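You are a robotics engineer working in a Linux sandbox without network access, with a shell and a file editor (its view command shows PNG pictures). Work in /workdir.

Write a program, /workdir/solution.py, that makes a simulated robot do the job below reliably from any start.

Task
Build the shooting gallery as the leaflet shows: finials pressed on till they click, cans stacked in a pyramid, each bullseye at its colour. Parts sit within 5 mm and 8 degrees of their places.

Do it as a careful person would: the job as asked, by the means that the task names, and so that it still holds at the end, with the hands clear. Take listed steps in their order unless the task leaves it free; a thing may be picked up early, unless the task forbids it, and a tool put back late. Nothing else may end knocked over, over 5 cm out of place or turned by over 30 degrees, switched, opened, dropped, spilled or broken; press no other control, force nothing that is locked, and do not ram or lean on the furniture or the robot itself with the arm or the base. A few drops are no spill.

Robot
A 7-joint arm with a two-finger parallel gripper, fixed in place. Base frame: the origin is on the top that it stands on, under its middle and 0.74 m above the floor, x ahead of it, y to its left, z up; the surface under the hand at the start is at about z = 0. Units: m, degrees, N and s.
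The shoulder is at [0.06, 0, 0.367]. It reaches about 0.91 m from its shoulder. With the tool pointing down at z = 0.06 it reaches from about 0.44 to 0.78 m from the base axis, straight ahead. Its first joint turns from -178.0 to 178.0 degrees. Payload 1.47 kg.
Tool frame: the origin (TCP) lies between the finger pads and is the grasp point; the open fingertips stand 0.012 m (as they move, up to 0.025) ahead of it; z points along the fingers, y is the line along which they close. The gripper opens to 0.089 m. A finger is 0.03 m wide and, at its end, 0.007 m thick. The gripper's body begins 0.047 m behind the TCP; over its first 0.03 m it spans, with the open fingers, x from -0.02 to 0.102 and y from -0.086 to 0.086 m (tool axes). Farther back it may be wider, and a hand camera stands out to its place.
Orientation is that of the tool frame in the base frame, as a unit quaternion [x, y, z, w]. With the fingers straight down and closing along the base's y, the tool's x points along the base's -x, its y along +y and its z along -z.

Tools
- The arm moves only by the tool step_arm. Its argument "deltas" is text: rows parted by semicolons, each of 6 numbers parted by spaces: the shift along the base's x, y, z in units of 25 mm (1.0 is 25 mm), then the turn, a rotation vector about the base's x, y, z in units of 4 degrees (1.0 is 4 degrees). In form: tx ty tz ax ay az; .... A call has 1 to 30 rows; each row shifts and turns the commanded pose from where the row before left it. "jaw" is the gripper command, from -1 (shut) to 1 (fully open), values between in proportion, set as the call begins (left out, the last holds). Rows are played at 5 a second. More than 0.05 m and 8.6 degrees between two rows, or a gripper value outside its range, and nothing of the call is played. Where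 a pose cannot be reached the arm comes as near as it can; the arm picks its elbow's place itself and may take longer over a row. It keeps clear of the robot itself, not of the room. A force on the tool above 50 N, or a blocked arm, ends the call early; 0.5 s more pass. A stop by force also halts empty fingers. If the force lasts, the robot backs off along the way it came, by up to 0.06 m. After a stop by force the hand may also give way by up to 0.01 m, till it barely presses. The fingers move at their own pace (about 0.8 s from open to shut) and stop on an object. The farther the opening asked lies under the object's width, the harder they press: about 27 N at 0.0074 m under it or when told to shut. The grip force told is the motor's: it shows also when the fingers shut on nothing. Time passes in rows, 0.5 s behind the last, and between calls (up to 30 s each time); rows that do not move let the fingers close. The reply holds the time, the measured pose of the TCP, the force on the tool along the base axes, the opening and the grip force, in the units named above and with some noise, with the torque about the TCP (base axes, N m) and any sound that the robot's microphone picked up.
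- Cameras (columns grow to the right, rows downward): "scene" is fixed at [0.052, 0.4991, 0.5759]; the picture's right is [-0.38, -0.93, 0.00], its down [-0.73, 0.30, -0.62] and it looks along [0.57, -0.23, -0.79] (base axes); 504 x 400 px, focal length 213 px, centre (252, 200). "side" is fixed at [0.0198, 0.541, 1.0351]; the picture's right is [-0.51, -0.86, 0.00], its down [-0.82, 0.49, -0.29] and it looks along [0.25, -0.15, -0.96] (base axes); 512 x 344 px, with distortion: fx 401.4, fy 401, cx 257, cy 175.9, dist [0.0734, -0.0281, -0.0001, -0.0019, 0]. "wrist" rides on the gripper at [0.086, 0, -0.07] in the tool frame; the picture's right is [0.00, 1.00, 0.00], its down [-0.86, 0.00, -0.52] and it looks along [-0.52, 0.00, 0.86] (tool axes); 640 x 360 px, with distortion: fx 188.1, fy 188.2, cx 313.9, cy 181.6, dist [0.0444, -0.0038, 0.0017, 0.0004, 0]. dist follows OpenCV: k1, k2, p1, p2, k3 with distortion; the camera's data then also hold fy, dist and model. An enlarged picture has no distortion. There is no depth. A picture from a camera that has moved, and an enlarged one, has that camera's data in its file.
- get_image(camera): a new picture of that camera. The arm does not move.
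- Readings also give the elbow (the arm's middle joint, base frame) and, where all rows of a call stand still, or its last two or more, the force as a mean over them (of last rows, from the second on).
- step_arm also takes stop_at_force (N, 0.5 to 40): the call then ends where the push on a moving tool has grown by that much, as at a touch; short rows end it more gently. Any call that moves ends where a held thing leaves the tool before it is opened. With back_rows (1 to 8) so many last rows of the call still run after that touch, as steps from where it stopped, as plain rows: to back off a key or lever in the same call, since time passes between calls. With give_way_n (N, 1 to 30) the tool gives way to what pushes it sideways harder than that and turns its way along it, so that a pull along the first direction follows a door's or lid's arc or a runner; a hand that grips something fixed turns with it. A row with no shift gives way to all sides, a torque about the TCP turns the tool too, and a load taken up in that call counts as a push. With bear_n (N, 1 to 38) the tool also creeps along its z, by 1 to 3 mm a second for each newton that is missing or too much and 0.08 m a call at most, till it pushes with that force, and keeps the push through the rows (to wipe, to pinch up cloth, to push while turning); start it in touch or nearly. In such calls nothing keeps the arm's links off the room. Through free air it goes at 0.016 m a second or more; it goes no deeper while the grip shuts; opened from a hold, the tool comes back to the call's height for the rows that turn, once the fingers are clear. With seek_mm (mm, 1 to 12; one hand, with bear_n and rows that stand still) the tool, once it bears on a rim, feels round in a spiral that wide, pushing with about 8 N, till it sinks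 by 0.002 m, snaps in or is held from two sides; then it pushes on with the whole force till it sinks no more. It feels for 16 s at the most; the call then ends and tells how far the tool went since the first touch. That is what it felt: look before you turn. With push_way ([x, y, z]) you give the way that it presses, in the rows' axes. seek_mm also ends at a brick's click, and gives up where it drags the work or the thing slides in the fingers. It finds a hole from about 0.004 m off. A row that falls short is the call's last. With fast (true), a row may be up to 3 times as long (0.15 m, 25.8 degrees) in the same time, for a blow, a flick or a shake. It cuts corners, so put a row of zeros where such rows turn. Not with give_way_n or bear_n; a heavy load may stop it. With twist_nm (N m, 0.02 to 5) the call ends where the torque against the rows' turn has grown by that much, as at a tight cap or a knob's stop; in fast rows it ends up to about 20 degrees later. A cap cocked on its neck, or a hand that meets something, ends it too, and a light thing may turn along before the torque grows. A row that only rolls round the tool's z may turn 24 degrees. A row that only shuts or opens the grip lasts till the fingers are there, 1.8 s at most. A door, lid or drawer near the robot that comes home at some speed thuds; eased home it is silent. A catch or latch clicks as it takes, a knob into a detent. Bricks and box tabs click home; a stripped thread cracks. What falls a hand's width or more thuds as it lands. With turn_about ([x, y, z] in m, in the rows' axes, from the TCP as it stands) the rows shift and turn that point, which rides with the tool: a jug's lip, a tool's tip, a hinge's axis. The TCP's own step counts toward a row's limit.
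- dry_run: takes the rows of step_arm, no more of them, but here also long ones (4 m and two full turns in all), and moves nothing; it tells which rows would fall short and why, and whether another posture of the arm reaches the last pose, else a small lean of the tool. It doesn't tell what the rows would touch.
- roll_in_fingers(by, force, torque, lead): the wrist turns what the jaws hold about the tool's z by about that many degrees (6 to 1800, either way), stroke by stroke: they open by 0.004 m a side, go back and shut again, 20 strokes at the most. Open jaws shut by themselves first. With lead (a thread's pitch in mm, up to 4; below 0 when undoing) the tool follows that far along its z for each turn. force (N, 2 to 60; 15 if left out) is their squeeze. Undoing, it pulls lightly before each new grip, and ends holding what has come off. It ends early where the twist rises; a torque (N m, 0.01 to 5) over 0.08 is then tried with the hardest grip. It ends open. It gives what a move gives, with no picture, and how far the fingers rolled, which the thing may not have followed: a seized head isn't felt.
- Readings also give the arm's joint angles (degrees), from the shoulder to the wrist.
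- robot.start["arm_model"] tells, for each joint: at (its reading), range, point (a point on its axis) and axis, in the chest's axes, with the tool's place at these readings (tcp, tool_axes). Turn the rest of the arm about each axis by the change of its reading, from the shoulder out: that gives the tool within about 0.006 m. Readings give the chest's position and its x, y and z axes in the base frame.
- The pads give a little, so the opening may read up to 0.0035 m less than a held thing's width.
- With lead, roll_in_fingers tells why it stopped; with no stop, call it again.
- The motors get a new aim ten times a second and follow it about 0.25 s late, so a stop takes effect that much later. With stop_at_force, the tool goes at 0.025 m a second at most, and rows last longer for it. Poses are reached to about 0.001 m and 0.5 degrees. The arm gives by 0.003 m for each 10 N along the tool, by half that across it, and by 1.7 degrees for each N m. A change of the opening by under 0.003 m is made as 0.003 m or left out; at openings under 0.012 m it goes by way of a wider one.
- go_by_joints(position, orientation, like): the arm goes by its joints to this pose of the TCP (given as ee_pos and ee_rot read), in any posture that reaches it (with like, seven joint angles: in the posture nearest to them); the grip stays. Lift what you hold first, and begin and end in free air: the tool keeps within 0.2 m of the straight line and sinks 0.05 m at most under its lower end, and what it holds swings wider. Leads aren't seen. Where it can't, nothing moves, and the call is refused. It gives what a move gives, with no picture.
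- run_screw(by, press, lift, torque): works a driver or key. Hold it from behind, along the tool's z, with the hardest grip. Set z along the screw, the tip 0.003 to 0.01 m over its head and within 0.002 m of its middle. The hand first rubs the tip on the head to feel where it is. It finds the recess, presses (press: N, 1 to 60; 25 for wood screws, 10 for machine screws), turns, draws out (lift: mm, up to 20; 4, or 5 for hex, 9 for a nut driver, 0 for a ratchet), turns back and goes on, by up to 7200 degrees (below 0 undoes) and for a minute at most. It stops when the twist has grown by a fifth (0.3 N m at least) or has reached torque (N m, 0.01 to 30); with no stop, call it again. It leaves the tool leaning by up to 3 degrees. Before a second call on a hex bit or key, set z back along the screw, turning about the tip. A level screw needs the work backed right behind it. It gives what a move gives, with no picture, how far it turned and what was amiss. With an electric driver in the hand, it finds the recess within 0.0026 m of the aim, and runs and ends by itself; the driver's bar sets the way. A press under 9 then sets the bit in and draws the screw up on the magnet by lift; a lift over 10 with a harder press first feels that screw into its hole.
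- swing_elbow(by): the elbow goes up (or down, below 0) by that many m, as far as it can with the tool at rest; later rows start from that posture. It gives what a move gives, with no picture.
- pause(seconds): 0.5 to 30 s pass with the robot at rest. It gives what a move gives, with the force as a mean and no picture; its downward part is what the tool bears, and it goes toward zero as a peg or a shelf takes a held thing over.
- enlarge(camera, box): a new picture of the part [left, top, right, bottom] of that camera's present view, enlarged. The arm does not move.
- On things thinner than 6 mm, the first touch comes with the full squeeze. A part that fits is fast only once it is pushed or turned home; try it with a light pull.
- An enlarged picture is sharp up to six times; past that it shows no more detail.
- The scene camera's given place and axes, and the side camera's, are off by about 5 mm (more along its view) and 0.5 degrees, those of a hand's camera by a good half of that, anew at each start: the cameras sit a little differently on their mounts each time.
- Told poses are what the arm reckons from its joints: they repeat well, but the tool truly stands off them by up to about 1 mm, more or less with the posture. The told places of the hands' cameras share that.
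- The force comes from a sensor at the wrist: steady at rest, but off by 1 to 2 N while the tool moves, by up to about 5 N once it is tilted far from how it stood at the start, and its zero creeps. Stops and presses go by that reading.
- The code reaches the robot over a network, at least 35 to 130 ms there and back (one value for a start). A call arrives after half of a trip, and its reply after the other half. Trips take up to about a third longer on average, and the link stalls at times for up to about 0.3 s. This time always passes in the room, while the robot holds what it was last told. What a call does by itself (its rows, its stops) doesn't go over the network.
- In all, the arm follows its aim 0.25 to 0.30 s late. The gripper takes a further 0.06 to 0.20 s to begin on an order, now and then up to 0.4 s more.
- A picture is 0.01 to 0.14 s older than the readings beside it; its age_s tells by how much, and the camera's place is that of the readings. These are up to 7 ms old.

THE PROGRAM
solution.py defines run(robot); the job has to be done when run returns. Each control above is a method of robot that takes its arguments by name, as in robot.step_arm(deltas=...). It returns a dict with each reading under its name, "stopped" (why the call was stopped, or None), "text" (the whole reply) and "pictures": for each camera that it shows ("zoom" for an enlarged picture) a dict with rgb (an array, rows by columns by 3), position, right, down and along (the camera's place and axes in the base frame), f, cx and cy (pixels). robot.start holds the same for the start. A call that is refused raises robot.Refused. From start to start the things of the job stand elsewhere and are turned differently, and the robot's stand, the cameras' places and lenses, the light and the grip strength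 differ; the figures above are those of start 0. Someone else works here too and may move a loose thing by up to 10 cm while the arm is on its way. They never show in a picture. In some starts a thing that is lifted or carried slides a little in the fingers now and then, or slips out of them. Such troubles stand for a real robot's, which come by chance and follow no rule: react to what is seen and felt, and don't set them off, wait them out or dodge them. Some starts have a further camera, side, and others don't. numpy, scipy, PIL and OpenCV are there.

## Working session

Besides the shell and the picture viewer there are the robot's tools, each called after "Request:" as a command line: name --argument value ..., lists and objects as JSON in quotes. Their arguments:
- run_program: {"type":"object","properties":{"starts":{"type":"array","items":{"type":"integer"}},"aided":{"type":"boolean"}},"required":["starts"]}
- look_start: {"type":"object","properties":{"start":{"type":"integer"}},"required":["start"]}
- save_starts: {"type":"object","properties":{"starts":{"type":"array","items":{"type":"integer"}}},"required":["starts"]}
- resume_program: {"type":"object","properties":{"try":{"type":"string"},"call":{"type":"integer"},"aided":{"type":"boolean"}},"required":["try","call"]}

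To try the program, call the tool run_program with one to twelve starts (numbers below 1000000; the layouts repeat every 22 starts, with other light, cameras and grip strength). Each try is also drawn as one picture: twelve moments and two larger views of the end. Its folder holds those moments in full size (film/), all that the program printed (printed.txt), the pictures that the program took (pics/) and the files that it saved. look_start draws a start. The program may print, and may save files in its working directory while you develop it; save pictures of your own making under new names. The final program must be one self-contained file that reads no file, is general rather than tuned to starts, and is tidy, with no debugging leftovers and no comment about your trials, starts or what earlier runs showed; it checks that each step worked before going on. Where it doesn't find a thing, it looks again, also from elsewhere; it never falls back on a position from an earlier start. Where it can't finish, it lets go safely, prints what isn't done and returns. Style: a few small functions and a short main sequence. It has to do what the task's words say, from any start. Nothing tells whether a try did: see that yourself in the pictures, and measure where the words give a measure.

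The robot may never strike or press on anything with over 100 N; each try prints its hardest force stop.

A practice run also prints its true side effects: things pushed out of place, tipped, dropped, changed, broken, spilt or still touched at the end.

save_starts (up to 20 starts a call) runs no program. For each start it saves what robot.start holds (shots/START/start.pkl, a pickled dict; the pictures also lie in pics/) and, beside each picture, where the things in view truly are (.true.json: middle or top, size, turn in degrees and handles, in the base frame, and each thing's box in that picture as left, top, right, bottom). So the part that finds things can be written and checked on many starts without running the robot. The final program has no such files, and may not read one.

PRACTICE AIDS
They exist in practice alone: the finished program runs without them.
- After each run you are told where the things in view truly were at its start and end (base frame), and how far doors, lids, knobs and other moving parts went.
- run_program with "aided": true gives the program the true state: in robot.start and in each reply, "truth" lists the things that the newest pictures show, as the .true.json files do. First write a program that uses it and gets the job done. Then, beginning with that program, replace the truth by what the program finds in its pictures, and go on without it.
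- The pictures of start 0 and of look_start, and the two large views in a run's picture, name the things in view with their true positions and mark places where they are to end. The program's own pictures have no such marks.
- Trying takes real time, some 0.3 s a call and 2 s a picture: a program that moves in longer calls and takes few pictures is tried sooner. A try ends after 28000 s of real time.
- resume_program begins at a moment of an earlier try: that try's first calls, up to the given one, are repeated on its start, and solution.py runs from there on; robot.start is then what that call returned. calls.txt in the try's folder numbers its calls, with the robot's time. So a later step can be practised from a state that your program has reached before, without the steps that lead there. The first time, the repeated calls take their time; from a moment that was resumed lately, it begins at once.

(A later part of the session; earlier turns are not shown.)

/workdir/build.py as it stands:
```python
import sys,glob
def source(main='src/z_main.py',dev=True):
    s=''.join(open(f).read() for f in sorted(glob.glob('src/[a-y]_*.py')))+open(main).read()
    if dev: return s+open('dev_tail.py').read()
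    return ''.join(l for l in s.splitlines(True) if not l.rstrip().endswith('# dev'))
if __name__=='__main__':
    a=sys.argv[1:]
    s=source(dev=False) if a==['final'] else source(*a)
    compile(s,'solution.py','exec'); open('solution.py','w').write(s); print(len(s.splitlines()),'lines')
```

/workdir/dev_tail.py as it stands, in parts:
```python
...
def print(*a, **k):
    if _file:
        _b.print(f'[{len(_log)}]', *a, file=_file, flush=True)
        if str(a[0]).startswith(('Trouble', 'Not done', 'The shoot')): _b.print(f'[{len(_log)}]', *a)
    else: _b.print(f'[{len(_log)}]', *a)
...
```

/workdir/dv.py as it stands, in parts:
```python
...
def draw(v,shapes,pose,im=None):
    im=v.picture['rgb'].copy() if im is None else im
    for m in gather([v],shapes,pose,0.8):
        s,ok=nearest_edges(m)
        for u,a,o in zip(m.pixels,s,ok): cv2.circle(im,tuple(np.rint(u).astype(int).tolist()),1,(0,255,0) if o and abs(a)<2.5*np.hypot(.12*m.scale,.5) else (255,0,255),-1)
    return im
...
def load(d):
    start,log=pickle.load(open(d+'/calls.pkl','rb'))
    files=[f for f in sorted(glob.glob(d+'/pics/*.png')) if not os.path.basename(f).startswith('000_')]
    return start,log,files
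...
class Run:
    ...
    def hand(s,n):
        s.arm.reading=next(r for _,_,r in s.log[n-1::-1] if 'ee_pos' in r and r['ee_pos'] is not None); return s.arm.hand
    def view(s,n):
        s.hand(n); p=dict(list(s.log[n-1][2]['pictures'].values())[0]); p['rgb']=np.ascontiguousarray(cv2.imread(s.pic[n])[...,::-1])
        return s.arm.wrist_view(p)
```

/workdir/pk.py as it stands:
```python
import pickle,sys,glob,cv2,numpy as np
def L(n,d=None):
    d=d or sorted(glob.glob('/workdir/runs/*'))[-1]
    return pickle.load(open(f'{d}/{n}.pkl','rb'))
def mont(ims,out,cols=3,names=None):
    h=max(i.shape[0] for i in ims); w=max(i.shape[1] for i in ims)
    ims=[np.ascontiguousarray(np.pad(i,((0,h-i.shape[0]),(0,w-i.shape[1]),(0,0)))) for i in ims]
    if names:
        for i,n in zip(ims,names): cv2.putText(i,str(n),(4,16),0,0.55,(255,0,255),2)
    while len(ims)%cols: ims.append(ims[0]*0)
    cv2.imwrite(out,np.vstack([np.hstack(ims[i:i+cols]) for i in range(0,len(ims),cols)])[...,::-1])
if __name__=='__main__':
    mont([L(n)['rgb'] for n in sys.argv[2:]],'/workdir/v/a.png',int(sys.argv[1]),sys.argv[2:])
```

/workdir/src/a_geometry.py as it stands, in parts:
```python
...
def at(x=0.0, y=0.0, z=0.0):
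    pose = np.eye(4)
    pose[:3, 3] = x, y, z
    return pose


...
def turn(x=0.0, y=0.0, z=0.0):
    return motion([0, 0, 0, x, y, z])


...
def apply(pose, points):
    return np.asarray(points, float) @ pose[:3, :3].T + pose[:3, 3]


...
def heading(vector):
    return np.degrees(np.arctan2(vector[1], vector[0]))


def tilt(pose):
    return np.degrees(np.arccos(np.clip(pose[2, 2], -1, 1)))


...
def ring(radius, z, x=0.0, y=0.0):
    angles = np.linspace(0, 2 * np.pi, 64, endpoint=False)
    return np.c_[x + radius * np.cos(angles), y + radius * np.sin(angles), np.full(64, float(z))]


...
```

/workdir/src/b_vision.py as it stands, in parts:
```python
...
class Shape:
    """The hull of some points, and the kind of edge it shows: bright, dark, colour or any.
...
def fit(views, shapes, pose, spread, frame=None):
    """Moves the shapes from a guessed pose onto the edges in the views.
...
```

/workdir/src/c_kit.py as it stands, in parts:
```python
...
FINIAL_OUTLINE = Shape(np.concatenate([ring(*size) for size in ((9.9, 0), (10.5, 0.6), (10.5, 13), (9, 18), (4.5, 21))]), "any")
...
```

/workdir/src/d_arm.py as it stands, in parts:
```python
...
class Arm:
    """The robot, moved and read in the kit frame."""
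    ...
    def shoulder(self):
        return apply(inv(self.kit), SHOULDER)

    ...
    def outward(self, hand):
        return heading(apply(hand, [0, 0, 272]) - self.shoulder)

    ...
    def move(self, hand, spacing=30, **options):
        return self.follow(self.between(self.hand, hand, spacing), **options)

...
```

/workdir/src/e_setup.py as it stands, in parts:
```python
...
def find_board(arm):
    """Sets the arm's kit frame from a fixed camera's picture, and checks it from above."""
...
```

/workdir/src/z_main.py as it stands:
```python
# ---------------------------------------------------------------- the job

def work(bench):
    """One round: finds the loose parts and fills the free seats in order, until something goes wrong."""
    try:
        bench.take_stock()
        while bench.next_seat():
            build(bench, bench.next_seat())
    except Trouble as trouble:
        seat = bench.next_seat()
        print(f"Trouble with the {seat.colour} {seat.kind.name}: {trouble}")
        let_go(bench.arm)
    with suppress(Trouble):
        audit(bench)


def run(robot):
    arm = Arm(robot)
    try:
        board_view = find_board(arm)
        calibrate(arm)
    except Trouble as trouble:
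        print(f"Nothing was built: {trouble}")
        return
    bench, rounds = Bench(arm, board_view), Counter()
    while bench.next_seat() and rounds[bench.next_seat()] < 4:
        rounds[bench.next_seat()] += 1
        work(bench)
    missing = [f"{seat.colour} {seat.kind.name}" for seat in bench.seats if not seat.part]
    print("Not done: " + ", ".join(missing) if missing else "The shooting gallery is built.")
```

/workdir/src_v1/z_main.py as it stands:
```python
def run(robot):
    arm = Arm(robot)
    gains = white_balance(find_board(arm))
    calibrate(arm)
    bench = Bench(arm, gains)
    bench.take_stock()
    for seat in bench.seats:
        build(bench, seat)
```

```bash
cd /workdir && cat > t15.py <<'EOF'
from dv import *
for d in sys.argv[1:]:
    r=Run(d); print(d, len(r.log)); flip=False; prev=None
    for n in range(1,len(r.log)+1):
        name,k,o=r.log[n-1]
        if o.get('joint angles') is not None:
            q=np.array(o['joint angles']); f=abs(q[4])>100 or q[5]<0; h=r.hand(n)
            if f!=flip: print('  ',n,name[:5],'FLIP' if f else 'back',None if prev is None else prev.round(),q.round(),h[:3,3].round(),round(heading(h[:,0])),round(tilt(h)))
            flip=f; prev=q
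EOF
python3 t15.py runs/015_start* runs/014_start*; cat dv.py; python3 -c "
import pickle
d=pickle.load(open('shots/0/start.pkl','rb')); print(d['arm_model'])"
```

```text
runs/015_start13 803
   207 step_ FLIP [-102.    5.    1.  172.    2.    3.  -14.] [-100.   16.   -1.  170.    0.   -6.  -11.] [335. -45.   2.] 90 0
   210 step_ back [-99.  10.  -2. 171.   0.  -1. -12.] [-69.  -3.  11. 140.   1.  43. -59.] [ 69.  54. 184.] 180 0
   268 step_ FLIP [-44.  78.   7.  51.  44.  23. -88.] [ -52.   45.   35.  105.   76.   -5. -115.] [-313.   -4.   95.] -174 40
   269 go_by back [ -52.   45.   35.  105.   76.   -5. -115.] [ -36.   40.   14.  104.   89.    7. -119.] [-313.   -4.   94.] -174 40
   271 step_ FLIP [ -26.   39.    1.  104.   94.   13. -118.] [  -7.   29.   -2.  119.  136.    9. -143.] [-275. -175.   95.] -180 40
   718 step_ back [-21.  47.   2. 134. -16. -45.  -3.] [-23.  46.  14.  94. -16.  52.  -2.] [-257. -175.   37.] -178 10
runs/015_start2 563
   201 step_ FLIP [-108.    7.   -3.  169.    3.    4.  -24.] [-113.   17.    2.  167.    5.   -4.  -26.] [336. -45.   2.] 90 0
   204 step_ back [-112.   17.    1.  167.    5.   -4.  -26.] [-111.   11.    0.  169.    5.    0.  -26.] [335. -46.  21.] 90 0
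   369 step_ FLIP [-95. -38.  -3. 159.   2.  49. -18.] [-90.  12.   8. 158.  82.  -1. -85.] [265.  24.  41.] 100 10
   379 step_ back [ -90.   18.    7.  151.  106.   -1. -109.] [-91.  -1.  40. 159. -21.  15.  59.] [ 15.  -9. 100.] 90 10
runs/015_start4 510
   299 step_ FLIP [-59.   5.  12. 135.  78.  22. -96.] [ -20.   77.  -17.   25.  147.  -38. -106.] [-304.  233.  211.] 98 58
runs/015_start5 619
   173 step_ FLIP [ 44.   8.   6. 166. -35.   2.  41.] [ 68.  19. -18. 162. -42.  -8.  48.] [-336.   44.    7.] 90 5
   179 step_ back [ 61.  13. -11. 164. -42.  -3.  47.] [ -9.  -4.  12. 142.  -4.  38.  51.] [ 20.  53. 180.] 0 5
runs/014_start13 308
runs/014_start4 347
runs/014_start5 124
runs/014_start8 541
   191 step_ FLIP [ 34.  83. -41.  49.  18.  41.  60.] [ 28.  40.   7. 130.  -6. -19.  -6.] [-209. -174.   30.] 180 30
   201 step_ back [ 28.  39.   7. 131.  -6. -19.  -6.] [38. 68.  3. 52. -5. 89. -4.] [-199. -175.   33.] 180 30
   209 step_ FLIP [38. 69.  3. 53. -6. 87. -4.] [ 42.  60.  -2. 132.   4. -72.   3.] [-201. -176.   34.] 170 60
   219 step_ back [ 42.  60.  -2. 132.   4. -72.   2.] [ 41.  40.  -3. 107.   3.  32.   0.] [-199. -175.   30.] 170 0
   243 step_ FLIP [ 32. -18.   4. 145. -30.  52. -80.] [-36.  -7.  26. 162.  46. -29. -19.] [226. 198. 251.] 95 50
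   260 step_ back [  2.  57.  32. 138.   0. -55. -36.] [ 49.  63. -18.  64.  12.  84. -13.] [-179. -175.   34.] -180 30
   270 step_ FLIP [ 50.  66. -19.  63.  13.  83. -13.] [ 13.  66.  27. 132.   4. -74. -28.] [-200. -175.   35.] 170 60
   280 step_ back [ 14.  64.  27. 132.   6. -71. -28.] [ 66.  46. -30. 105.  34.  39. -19.] [-200. -175.   30.] 170 0
   380 step_ FLIP [ 47. -32. -41. 145. -24.  67.  -3.] [ 13.  11. -38. 164. -46.  -2.  78.] [218.  30.  42.] 80 10
   389 step_ back [ 15.  18. -39. 164. -46.  -8.  79.] [ 31.   9. -19. 146. -17.  21.  74.] [ 14.  -7. 101.] 90 11
runs/014_start9 540
   124 step_ FLIP [ 90.   8. -22. 166.  26.   2.  -3.] [ 59.  19.  10. 163.  35.  -8. -11.] [-335.   44.    8.] 90 5
   130 step_ back [ 71.  13.  -2. 164.  36.  -3. -11.] [ 61.  -3. -58. 142. -11.  36.  57.] [ 20.  54. 165.] 0 5
   220 step_ FLIP [ 161.  -81. -107.  120.  -99.   76.  -57.] [ 161.  -82. -107.  120. -100.   77.  -57.] [-263.  237.   -5.] -155 10
   223 step_ back [ 161.  -82. -107.  120. -100.   76.  -58.] [ 160.  -80. -105.  121.  -98.   78.  -58.] [-263.  237.   13.] -155 10
   234 step_ FLIP [ 146.  -79. -100.  136.  -85.   78.   55.] [ 175.  -87. -100.  130. -101.  120.  -11.] [-276.  130.   46.] 180 40
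   244 step_ back [ 176.  -94.  -90.  130. -101.  133.  -12.] [125. -95. -68. 157. -88.  92.  56.] [-270.  118.  212.] 90 20
   270 step_ FLIP [175. -86. -95. 129. -97. 122. -11.] [ 175.  -91.  -98.  128. -103.  124.  -11.] [-275.  135.   47.] 178 40
   277 step_ back [ 175.  -96.  -99.  128. -108.  126.  -12.] [ 37. -94. -82. 160. -96.  66.  22.] [ 107. -116.  198.] 42 33
   278 step_ FLIP [ 37. -94. -82. 160. -96.  66.  22.] [  41.  -98. -123.  147. -169.   52.   70.] [ 199. -176.   32.] 10 50
   288 step_ back [  42.  -97. -122.  148. -168.   53.   70.] [ 71. -91. -98. 122. -95.  83.  48.] [ 200. -175.   30.] 10 0
   315 step_ FLIP [ 36. -87. -64. 158. -53.  74. 151.] [  90.  -85. -101.  124. -106.   70.   61.] [202. -10.  43.] 20 15
   331 step_ back [  72.  -84. -106.  157. -106.   64.   16.] [ 71. -82. -98. 158. -98.  66.  15.] [-29.  -2.  80.] 80 15
   480 step_ FLIP [  4.   3. -12. 162. -94.  11. 129.] [   4.    7.  -10.  160. -106.   13.  142.] [-30. -51.  49.] 1 22
   482 step_ back [   4.    7.  -10.  160. -106.   13.  142.] [  4.  -4. -11. 166. -84.  14. 120.] [-35. -51.  81.] 0 21
import build,pickle,glob,time,sys,json
exec(build.source("x/empty.py",dev=True).split("# ---------------------------------------------------------------- dev wrapper")[0])
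from pk import mont
np.set_printoptions(precision=2,suppress=True,linewidth=170)
def survey_of(d):
    V,k,m=pickle.load(open(d if d.endswith('.pkl') else d+'/survey.pkl','rb'))
    return [View(p,c,h,[s.put(h) for s in (*finger_solids(89),box((-20,27),span(89),(70,165)))]) for p,c,h in V],k,m
def draw(v,shapes,pose,im=None):
    im=v.picture['rgb'].copy() if im is None else im
    for m in gather([v],shapes,pose,0.8):
        s,ok=nearest_edges(m)
        for u,a,o in zip(m.pixels,s,ok): cv2.circle(im,tuple(np.rint(u).astype(int).tolist()),1,(0,255,0) if o and abs(a)<2.5*np.hypot(.12*m.scale,.5) else (255,0,255),-1)
    return im
SV=sorted(glob.glob('runs/00[78]*'))
import os
def load(d):
    start,log=pickle.load(open(d+'/calls.pkl','rb'))
    files=[f for f in sorted(glob.glob(d+'/pics/*.png')) if not os.path.basename(f).startswith('000_')]
    return start,log,files
class Refused(Exception): pass
class Replay:
    Refused=Refused
    def __init__(s,d): s.start,s.log,s.files=load(d); s.i=0; s.k=0
    def __getattr__(s,name):
        def call(**k):
            n,kw,r=s.log[s.i]; s.i+=1
            assert n==name,(s.i,n,name)
            if r.get('pictures'):
                r=dict(r,pictures={c:dict(p) for c,p in r['pictures'].items()})
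                for c,p in r['pictures'].items(): p['rgb']=np.ascontiguousarray(cv2.imread(s.files[s.k])[...,::-1]); s.k+=1
            return r
        return call
class Run:
    def __init__(s,d):
        s.d=d; s.start,s.log,s.files=load(d); _,k,m=pickle.load(open(d+'/survey.pkl','rb'))
        s.arm=Arm(type('R',(),{'start':s.start})); s.arm.kit,s.arm.mount=k,m
        s.pic={}; i=0
        for n,(name,kw,r) in enumerate(s.log,1):
            for c in (r.get('pictures') or {}): s.pic[n]=s.files[i]; i+=1
    def hand(s,n):
        s.arm.reading=next(r for _,_,r in s.log[n-1::-1] if 'ee_pos' in r and r['ee_pos'] is not None); return s.arm.hand
    def view(s,n):
        s.hand(n); p=dict(list(s.log[n-1][2]['pictures'].values())[0]); p['rgb']=np.ascontiguousarray(cv2.imread(s.pic[n])[...,::-1])
        return s.arm.wrist_view(p)
{'at': [16.57, 4.01, 16.73, 116.47, -1.31, 59.72, -146.1], 'range': [[-175.0, 175.0], [-116.0, 118.0], [-175.0, 175.0], [-3.0, 181.0], [-175.0, 175.0], [-95.0, 178.0], [-175.0, 175.0]], 'point': [[0.06, 0.0, 0.0], [0.06, 0.0, 0.0], [0.0796, 0.0058, 0.2923], [0.1234, 0.0346, 0.2888], [0.4022, 0.22, 0.1829], [0.4022, 0.22, 0.1829], [0.4652, 0.2624, 0.0858]], 'axis': [[0.0, 0.0, 1.0], [-0.2851, 0.9585, 0.0], [0.067, 0.0199, 0.9976], [-0.5483, 0.836, 0.0201], [0.7163, 0.4819, -0.5046], [-0.5581, 0.8298, 0.0003], [-0.0005, 0.0, -1.0]], 'slides': [False, False, False, False, False, False, False], 'tcp': [0.4651, 0.2624, -0.064], 'tool_axes': [[-1.0, -0.0003, 0.0005], [-0.0003, 1.0, 0.0], [-0.0005, 0.0, -1.0]]}
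```

```bash
cd /workdir && cat ov.py; grep -n -E "finial" runs/015_start13/log.txt | cut -c1-220 | head -30; python3 ov.py '015_start13' 255 335
```

```text
import sys,glob,cv2; from pk import mont
d=sorted(glob.glob('runs/'+sys.argv[1]))[-1]; lo,hi=int(sys.argv[2]),int(sys.argv[3]); k=float(sys.argv[4]) if len(sys.argv)>4 else 1
fs=[f for f in sorted(glob.glob(d+'/o*.jpg')) if lo<=int(f[-8:-4])<=hi]
mont([cv2.resize(cv2.imread(f)[...,::-1],None,fx=k,fy=k,interpolation=cv2.INTER_AREA) for f in fs],'v/a.png',int(3/k+.01),[f[-8:-4] for f in fs]); print(len(fs))
40:[55] find finial white 0.98 rest 0 [283. 113.   0.  -0.  -0.  -0.] 1:0.76 1:0.76 1:0.73 rivals 6
41:[55] find finial white 0.87 rest 1 [-348.  212.  -11.    0.   -0.    6.] 1:0.87 1:0.83 1:0.78 rivals 4
125:[222] plan finial white rest 0 cost 0.8 grip [  0.   0.   6.   0.   0. 140.] pick [283. 113.   6.] yaw 90 tilt 0 roll 0 179 seat
128:[228] sight finial [-0.06  0.82  0.14  0.   -0.    0.  ] 1.0 [np.float64(0.39), np.float64(0.61), np.float64(0.21), np.float64(0.61)]
142:[254] sight finial [-0.13 -0.08  0.25 -0.32 -0.28  0.  ] 0.94 []
143:[254] RESULT finial white [-0.17 -0.15  0.24 -0.32 -0.28  0.  ]
144:[254] plan finial white rest 1 cost 5.2 grip [ -4.4   0.   -4.2 -76.1  -0.  163.1] pick [-362.  210.    4.] yaw -165 tilt 41 roll -10 12 [-270.  -175.    -0.5]
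146:[259] sight finial [-0.19  1.02  0.06 -0.    0.   -2.67] 0.49 [np.float64(0.42), np.float64(0.32), np.float64(0.47), np.float64(0.34)]
155:[280] plan finial white rest 1 cost 5.8 grip [  2.2   3.8   3.4 -15.7  27.2  58.6] pick [-267. -175.    4.] yaw 180 tilt 60 roll 0 229 seat
158:[285] sight finial [-1.01 -0.35  0.33 -0.   -0.    2.56] 0.71 []
197:[344] Trouble with the white finial: it does not go in
247:[407] inspect finial white -243 246 1:0.17 1:0.16 1:0.14 1:0.14 1:0.14
261:[420] inspect finial white -237 235 1:0.13 1:0.11 1:0.10 1:0.10 1:0.10
275:[433] inspect finial white -253 263 1:0.19 1:0.19 1:0.19 1:0.19 1:0.19
287:[449] inspect finial white -261 -180 1:0.55 1:0.53 1:0.53 1:0.50 1:0.50
288:[449] find finial white 0.55 rest 1 [-261. -177.  -10.    0.    0. -149.] 1:0.53 1:0.53 1:0.50 rivals 6
289:[449] plan finial white rest 1 cost 3.6 grip [ -1.2   0.2   8.2  85.6  -7.5 148.2] pick [-260. -176.   -1.] yaw -149 tilt 30 roll 0 44 [-260.   -175.     -4.24]
296:[456] sight finial [ 1.65 -1.25  0.06 -0.   -0.   -8.96] 0.58 [np.float64(0.56), np.float64(0.53), np.float64(0.48), np.float64(0.54)]
298:[457] plan finial white rest 1 cost 4.1 grip [ -0.1   0.    6.2  79.   -6.9 151.7] pick [-257. -175.    1.] yaw -158 tilt 35 roll 0 14 [-260.   -175.     -2.96]
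303:[461] sight finial [ 0.16 -0.47  0.03 -0.   -0.   -2.56] 0.58 [np.float64(0.6), np.float64(0.53), np.float64(0.53), np.float64(0.49)]
305:[462] plan finial white rest 1 cost 0.6 grip [  7.    0.    6.5   0.  -90.    0. ] pick [-257. -175.   -6.] yaw -160 tilt 0 roll 0 158 [-250.  -175.    -0.5]
310:[466] sight finial [  0.57  -3.86  -0.71   0.     0.   -32.79] 0.62 [np.float64(0.5), np.float64(0.43), np.float64(0.56), np.float64(0.5)]
311:[467] plan finial white rest 1 cost 4.2 grip [ -1.2   0.2   8.2  85.6  -7.5 148.2] pick [-258. -175.   -1.] yaw 167 tilt 30 roll 0 13 [-260.   -175.     -4.24]
316:[471] sight finial [-0.3  -0.59 -0.05 -0.   -0.   -1.87] 0.6 [np.float64(0.55), np.float64(0.51), np.float64(0.52)]
318:[472] plan finial white rest 1 cost 0.6 grip [  7.    0.    6.5   0.  -90.    0. ] pick [-257. -176.   -7.] yaw 165 tilt 0 roll 0 158 [-250.  -175.    -0.5]
324:[479] sight finial [ 2.45 -0.21  0.22  0.    0.    8.84] 0.43 [np.float64(0.42), np.float64(0.4), np.float64(0.39)]
325:[479] Trouble with the white finial: it is not where it should be
378:[542] inspect finial white -248 253 1:0.14 1:0.14 1:0.14 1:0.12 1:0.12
390:[555] inspect finial white -227 217 1:0.40 1:0.36 1:0.33 1:0.32 1:0.31
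403:[567] inspect finial white -253 262 1:0.20 1:0.19 1:0.19 1:0.19 1:0.18
9
```

View /workdir/v/a.png

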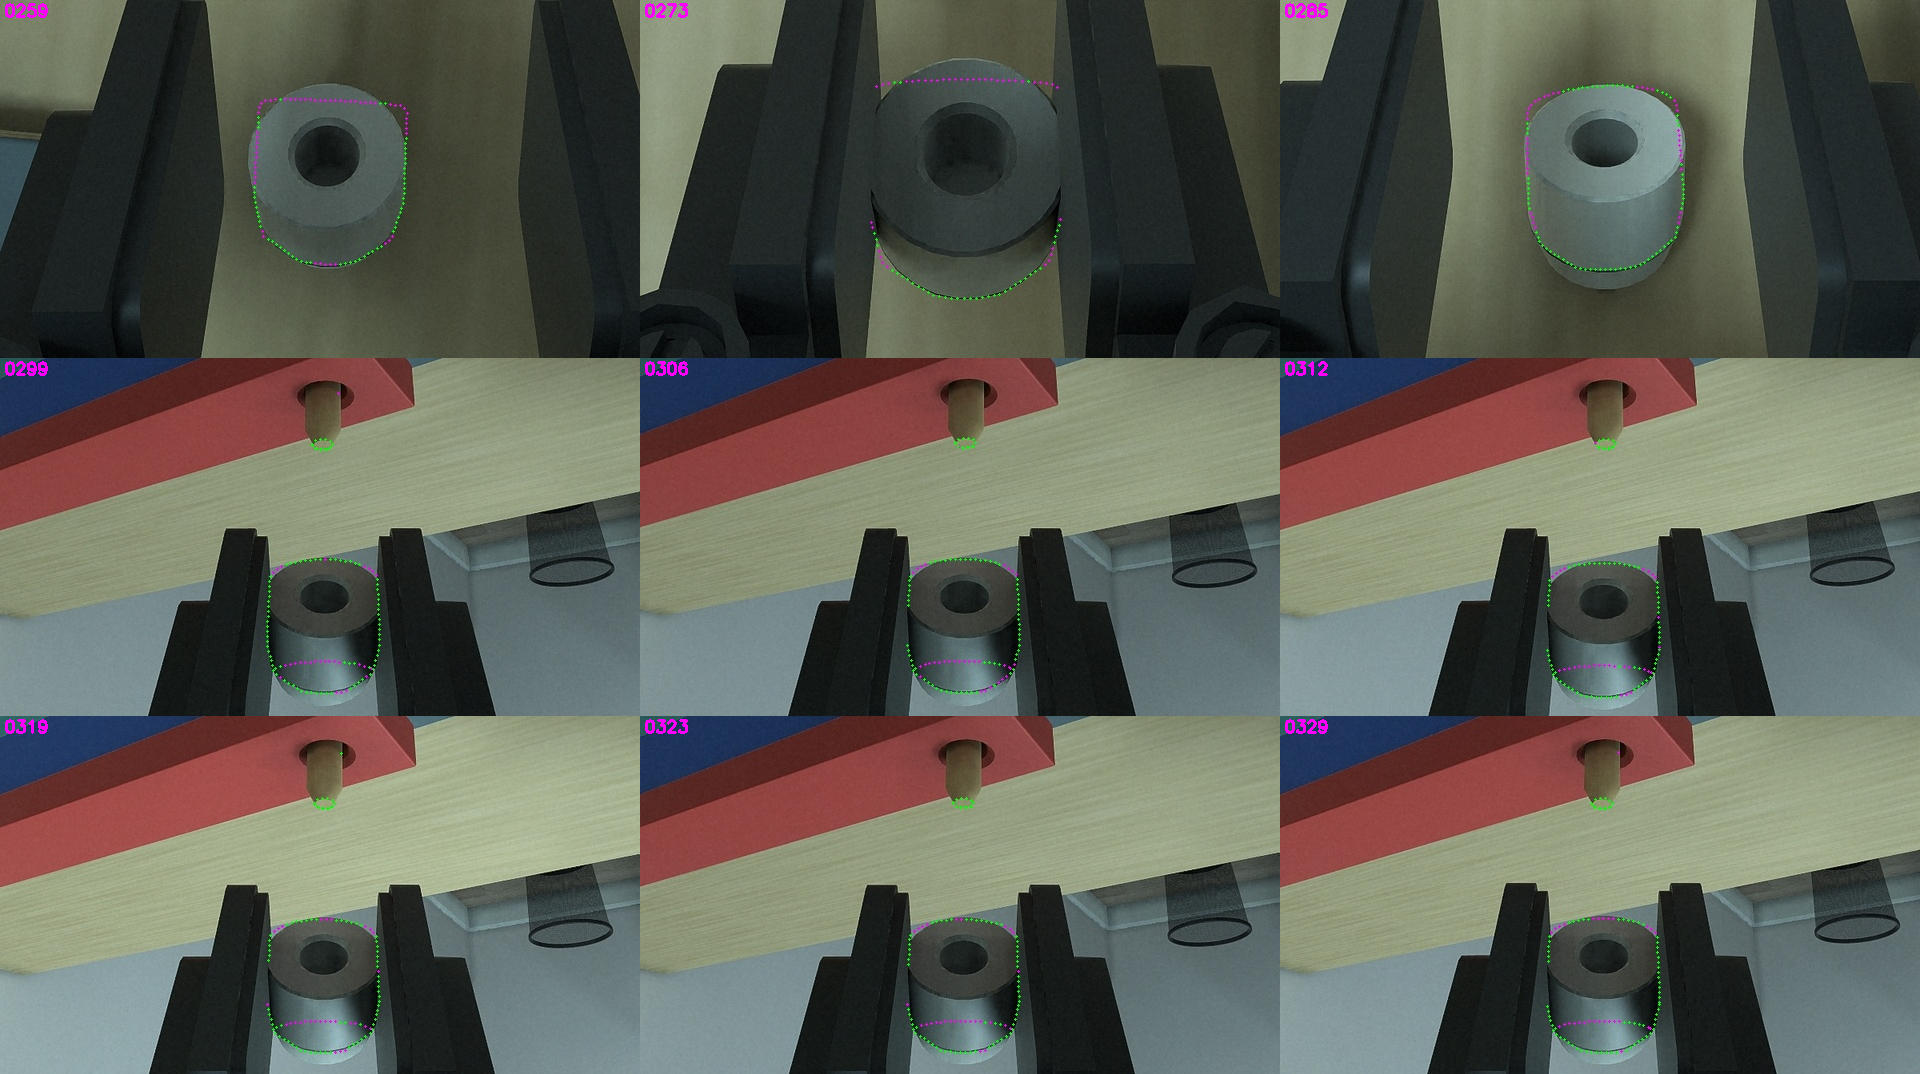

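```bash
cd /workdir && cat > t.py <<'EOF'
from dv import *
r=Run('runs/015_start13')
def below(points,eye): return np.full(len(points),eye[2]<-0.15*norm(eye))
S=[FINIAL_OUTLINE,Shape(ring(9.9,0),"any",below),Shape(ring(4.1,0.8),"dark",below)]
ims=[]
for n,xy in ((259,(-348,212)),(285,(-270,-175))):
    v=r.view(n); res=[]
    for yaw in range(0,360,45):
      for t in (120,146):
        p=at(*xy,-11+11)@turn(z=yaw)@turn(y=t)@at(z=-10.5)
        for k in (1,.5): p,q=fit([v],S,p,[5*k,5*k,2*k,15*k,15*k,15*k],at(*apply(p,[0,0,10.5]))@turn(z=yaw))
        res.append((q,p))
    res.sort(key=lambda x:-x[0])
    for q,p in res[:3]: print(n,round(q,2),'tilt',round(tilt(p),1),'head',round(heading(p[:,2])),apply(p,[0,0,10.5]),'low',apply(p,FINIAL_OUTLINE.points)[:,2].min())
    ims.append(draw(v,S,res[0][1]))
ims+=[r.view(n).picture['rgb'] for n in (228,456,466,479)]
mont(ims,'v/a.png',3,list('abcdef'))
EOF
python3 t.py
```

```text
259 0.86 tilt 149.5 head 23 [-347.38  212.81    0.43] low -10.904443871538108
259 0.86 tilt 149.5 head 23 [-347.38  212.81    0.44] low -10.88700138256387
259 0.86 tilt 149.5 head 23 [-347.38  212.81    0.42] low -10.906009442691664
285 0.87 tilt 150.9 head 0 [-258.55 -174.87    1.79] low -9.575203354621083
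285 0.82 tilt 149.1 head 1 [-258.71 -174.87    1.02] low -10.300078389157692
285 0.81 tilt 149.0 head 1 [-258.72 -174.87    0.96] low -10.355467287218715
```

View /workdir/v/a.png

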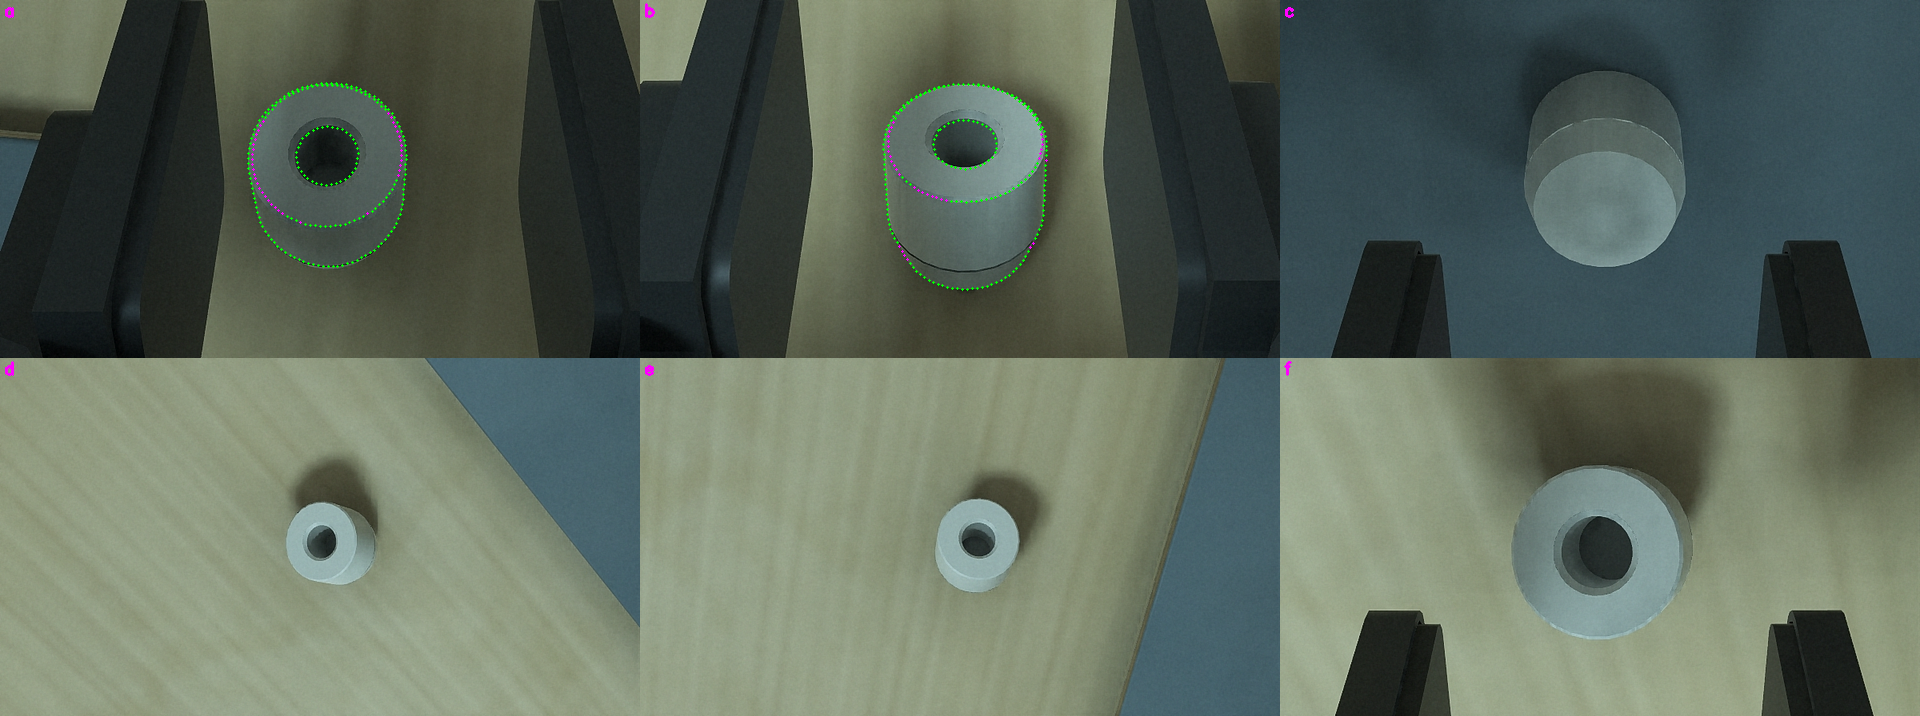

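```bash
cd /workdir && ls runs/015_start13/film | head -20; cat > t.py <<'EOF'
from dv import *
fs=sorted(glob.glob('runs/015_start13/film/*'))
ims=[cv2.imread(f)[...,::-1] for f in fs]
print([i.shape for i in ims][:3],len(ims))
r=Run('runs/015_start4'); 
os.system("grep -n -E 'finial' runs/015_start4/log.txt | cut -c1-200 | head -12")
d=pickle.load(open('shots/4/start.pkl','rb'))
mont([cv2.resize(i,(640,480)) for i in (ims[3],ims[4],ims[5])]+[cv2.resize(d['pictures']['scene']['rgb'],(640,480))],'v/a.png',2,list('abcd'))
EOF
python3 t.py
```

```text
00_0s.png
01_26s.png
02_65s.png
03_150s.png
04_215s.png
05_302s.png
06_422s.png
07_582s.png
08_787s.png
09_979s.png
10_1148s.png
11_1343s.png
39:[54] find finial white 1.00 rest 1 [-348.  239.  -11.   -0.   -0.  -75.] 1:1.00 1:0.74 1:0.74 rivals 1
40:[54] find finial white 0.91 rest 0 [255. 169.  -0.   0.   0.   0.] 1:0.70 1:0.60 1:0.59 rivals 2
122:[221] plan finial white rest 0 cost 1.1 grip [  0.   0.   6.   0.   0. 150.] pick [255. 169.   6.] yaw 40 tilt 0 roll 0 193 seat
125:[228] sight finial [-0.08  0.01  0.42  0.   -0.    0.  ] 0.99 [np.float64(0.51), np.float64(0.5)]
140:[257] sight finial [-0.13 -0.12  0.84 -0.38 -0.12  0.  ] 0.9 []
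141:[257] RESULT finial white [-0.42 -0.1   0.82 -0.38 -0.12  0.  ]
142:[257] Trouble with the white finial: there is no way to grip it
165:[296] find finial white 1.00 rest 1 [-348.  239.  -11.    0.    0.  -75.] 1:1.00 1:0.78 1:0.70 rivals 3
166:[296] plan finial white rest 1 cost 8.3 grip [ -7.8   0.   -2.  -46.6   0.  173.9] pick [-350.  251.    7.] yaw 88 tilt 61 roll 10 0 [-230.  -175.    -0.5]
172:[303] sight finial [ 0.38 -0.04  0.05 -0.    0.   -0.66] 1.0 [np.float64(0.43), np.float64(0.61), np.float64(0.56)]
174:[304] Trouble with the white finial: there is no way to grip it
223:[365] find finial white 1.00 rest 1 [-348.  240.  -11.    0.    0.  -76.] 1:1.00 1:0.93 1:0.89 rivals 4
[(400, 640, 3), (400, 640, 3), (400, 640, 3)] 12
```

View /workdir/v/a.png

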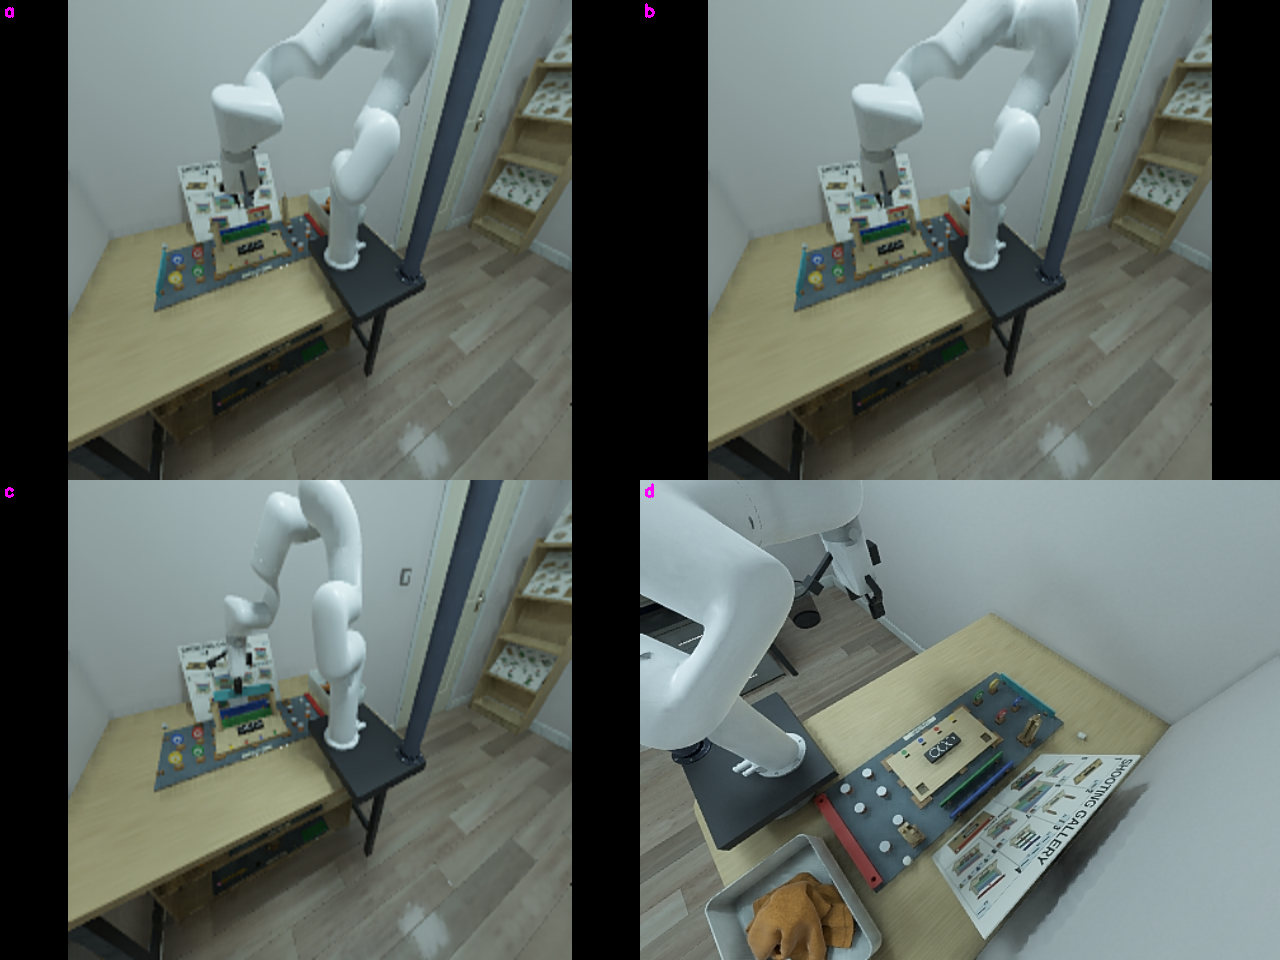

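```bash
cd /workdir && cat > x/flip.py <<'EOF'
def run(robot):
    arm = Arm(robot)
    find_board(arm)
    def go(like):
        try:
            arm.reading = robot.go_by_joints(position=list(arm.reading["ee_pos"]), orientation=list(arm.reading["ee_rot"]), like=list(map(float, like)))
            print('Trouble', np.round(like), np.round(arm.reading["joint angles"]), arm.reading["t"], arm.reading["text"][:130])
        except robot.Refused as e: print('Trouble refused', np.round(like), e)
    for dist, z in ((480, 330), (330, 330)):
        way = turn(z=arm.outward(np.eye(4)))
        arm.move(at(*arm.shoulder[:2], z) @ way @ at(dist))
        q = np.array(arm.reading["joint angles"]); print('Trouble at', q.round(), arm.reading["t"])
        go([q[0], q[1] + 20, 0, q[3] - 30, 165, -q[5], -160])
        q = np.array(arm.reading["joint angles"])
        go([q[0], q[1], 0, q[3], 0, 45, 0])
EOF
python3 build.py x/flip.py
```

```text
1565 lines
```

Request:
run_program --starts '[4]'

```text
start 4: the program ran to its end; ended at 40 s after 12 calls; force stops 0; side effects: none; picture: runs/016_start4/film.png
truly, at the start (base frame, m): grooved post middle [0.605, -0.373, 0.086], turned -180.0 degrees; grooved post middle [0.185, -0.373, 0.086], turned 0.0 degrees; green back slat middle [0.395, -0.36, 0.029], turned 180.0 degrees; teal back slat middle [0.73, -0.263, 0.029], turned -90.0 degrees; blue back slat middle [0.395, -0.4, 0.029], turned 180.0 degrees; red roof beam middle [0.06, -0.263, 0.017], turned -90.0 degrees; yellow bullseye middle [0.67, -0.173, 0.043], turned 180.0 degrees; red bullseye middle [0.598, -0.273, 0.043], turned 180.0 degrees; blue bullseye middle [0.67, -0.273, 0.043], turned 180.0 degrees; green bullseye middle [0.598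, -0.173, 0.043], turned 180.0 degrees; orange toy can middle [0.18, -0.318, 0.025], turned 58.0 degrees; orange toy can middle [0.121, -0.348, 0.025], turned -93.0 degrees; orange toy can middle [0.192, -0.228, 0.025], turned 180.0 degrees; orange toy can middle [0.126, -0.228, 0.025], turned 180.0 degrees; orange toy can middle [0.192, -0.158, 0.025], turned 180.0 degrees; orange toy can middle [0.126, -0.158, 0.025], turned 180.0 degrees
truly, at the end (base frame, m): grooved post middle [0.605, -0.373, 0.086], turned -180.0 degrees; grooved post middle [0.185, -0.373, 0.086], turned 0.0 degrees; green back slat middle [0.395, -0.36, 0.029], turned 180.0 degrees; teal back slat middle [0.73, -0.263, 0.029], turned -90.0 degrees; blue back slat middle [0.395, -0.4, 0.029], turned 180.0 degrees; red roof beam middle [0.06, -0.263, 0.017], turned -90.0 degrees; yellow bullseye middle [0.67, -0.173, 0.043], turned 180.0 degrees; red bullseye middle [0.598, -0.273, 0.043], turned 180.0 degrees; blue bullseye middle [0.67, -0.273, 0.043], turned 180.0 degrees; green bullseye middle [0.598, -0.173, 0.043], turned 180.0 degrees; orange toy can middle [0.18, -0.318, 0.025], turned 58.0 degrees; orange toy can middle [0.121, -0.348, 0.025], turned -93.0 degrees; orange toy can middle [0.192, -0.228, 0.025], turned 180.0 degrees; orange toy can middle [0.126, -0.228, 0.025], turned 180.0 degrees; orange toy can middle [0.192, -0.158, 0.025], turned 180.0 degrees; orange toy can middle [0.126, -0.158, 0.025], turned 180.0 degrees
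[7] Trouble at [-31.   1.  -5. 110.   0.  70.  -0.] 12.3
[8] Trouble [ -31.   21.    0.   80.  165.  -70. -160.] [ -45.   35.   18.   64.  170.  -83. -174.] 17.6 t: 17.6
ee_pos: [0.4493, -0.281, 0.3658]
ee_rot: [0.952, -0.307, 0.0, -0.002]
wrist_force: [0.2, 0.0, -0.3]
torque: [-0.01, 0.02, 
[9] Trouble [-45.  35.   0.  64.   0.  45.   0.] [-36.   1.   0. 110.   0.  70.  -0.] 22.6 t: 22.6
ee_pos: [0.4489, -0.2814, 0.3656]
ee_rot: [0.952, -0.306, -0.001, -0.002]
wrist_force: [0.1, 0.3, 0.1]
torque: [-0.05, 0.0
[10] Trouble at [-39. -29.   3. 138.   2.  71.  -2.] 24.4
[11] Trouble [ -39.   -9.    0.  108.  165.  -71. -160.] [-104.   51.  111.  115.  133.  -89. -126.] 32.6 t: 32.6
ee_pos: [0.3273, -0.1923, 0.3651]
ee_rot: [0.952, -0.307, 0.002, -0.002]
wrist_force: [0.4, 0.2, 0.0]
torque: [-0.03, 0.06
[12] Trouble [-104.   51.    0.  115.    0.   45.    0.] [-34. -29.  -1. 138.  -0.  71.   0.] 39.5 t: 39.5
ee_pos: [0.3269, -0.1924, 0.3649]
ee_rot: [0.952, -0.307, 0.004, -0.003]
wrist_force: [0.3, 0.2, 0.1]
torque: [-0.03, 0.05
calls 12 pictures 2 real s 12
```

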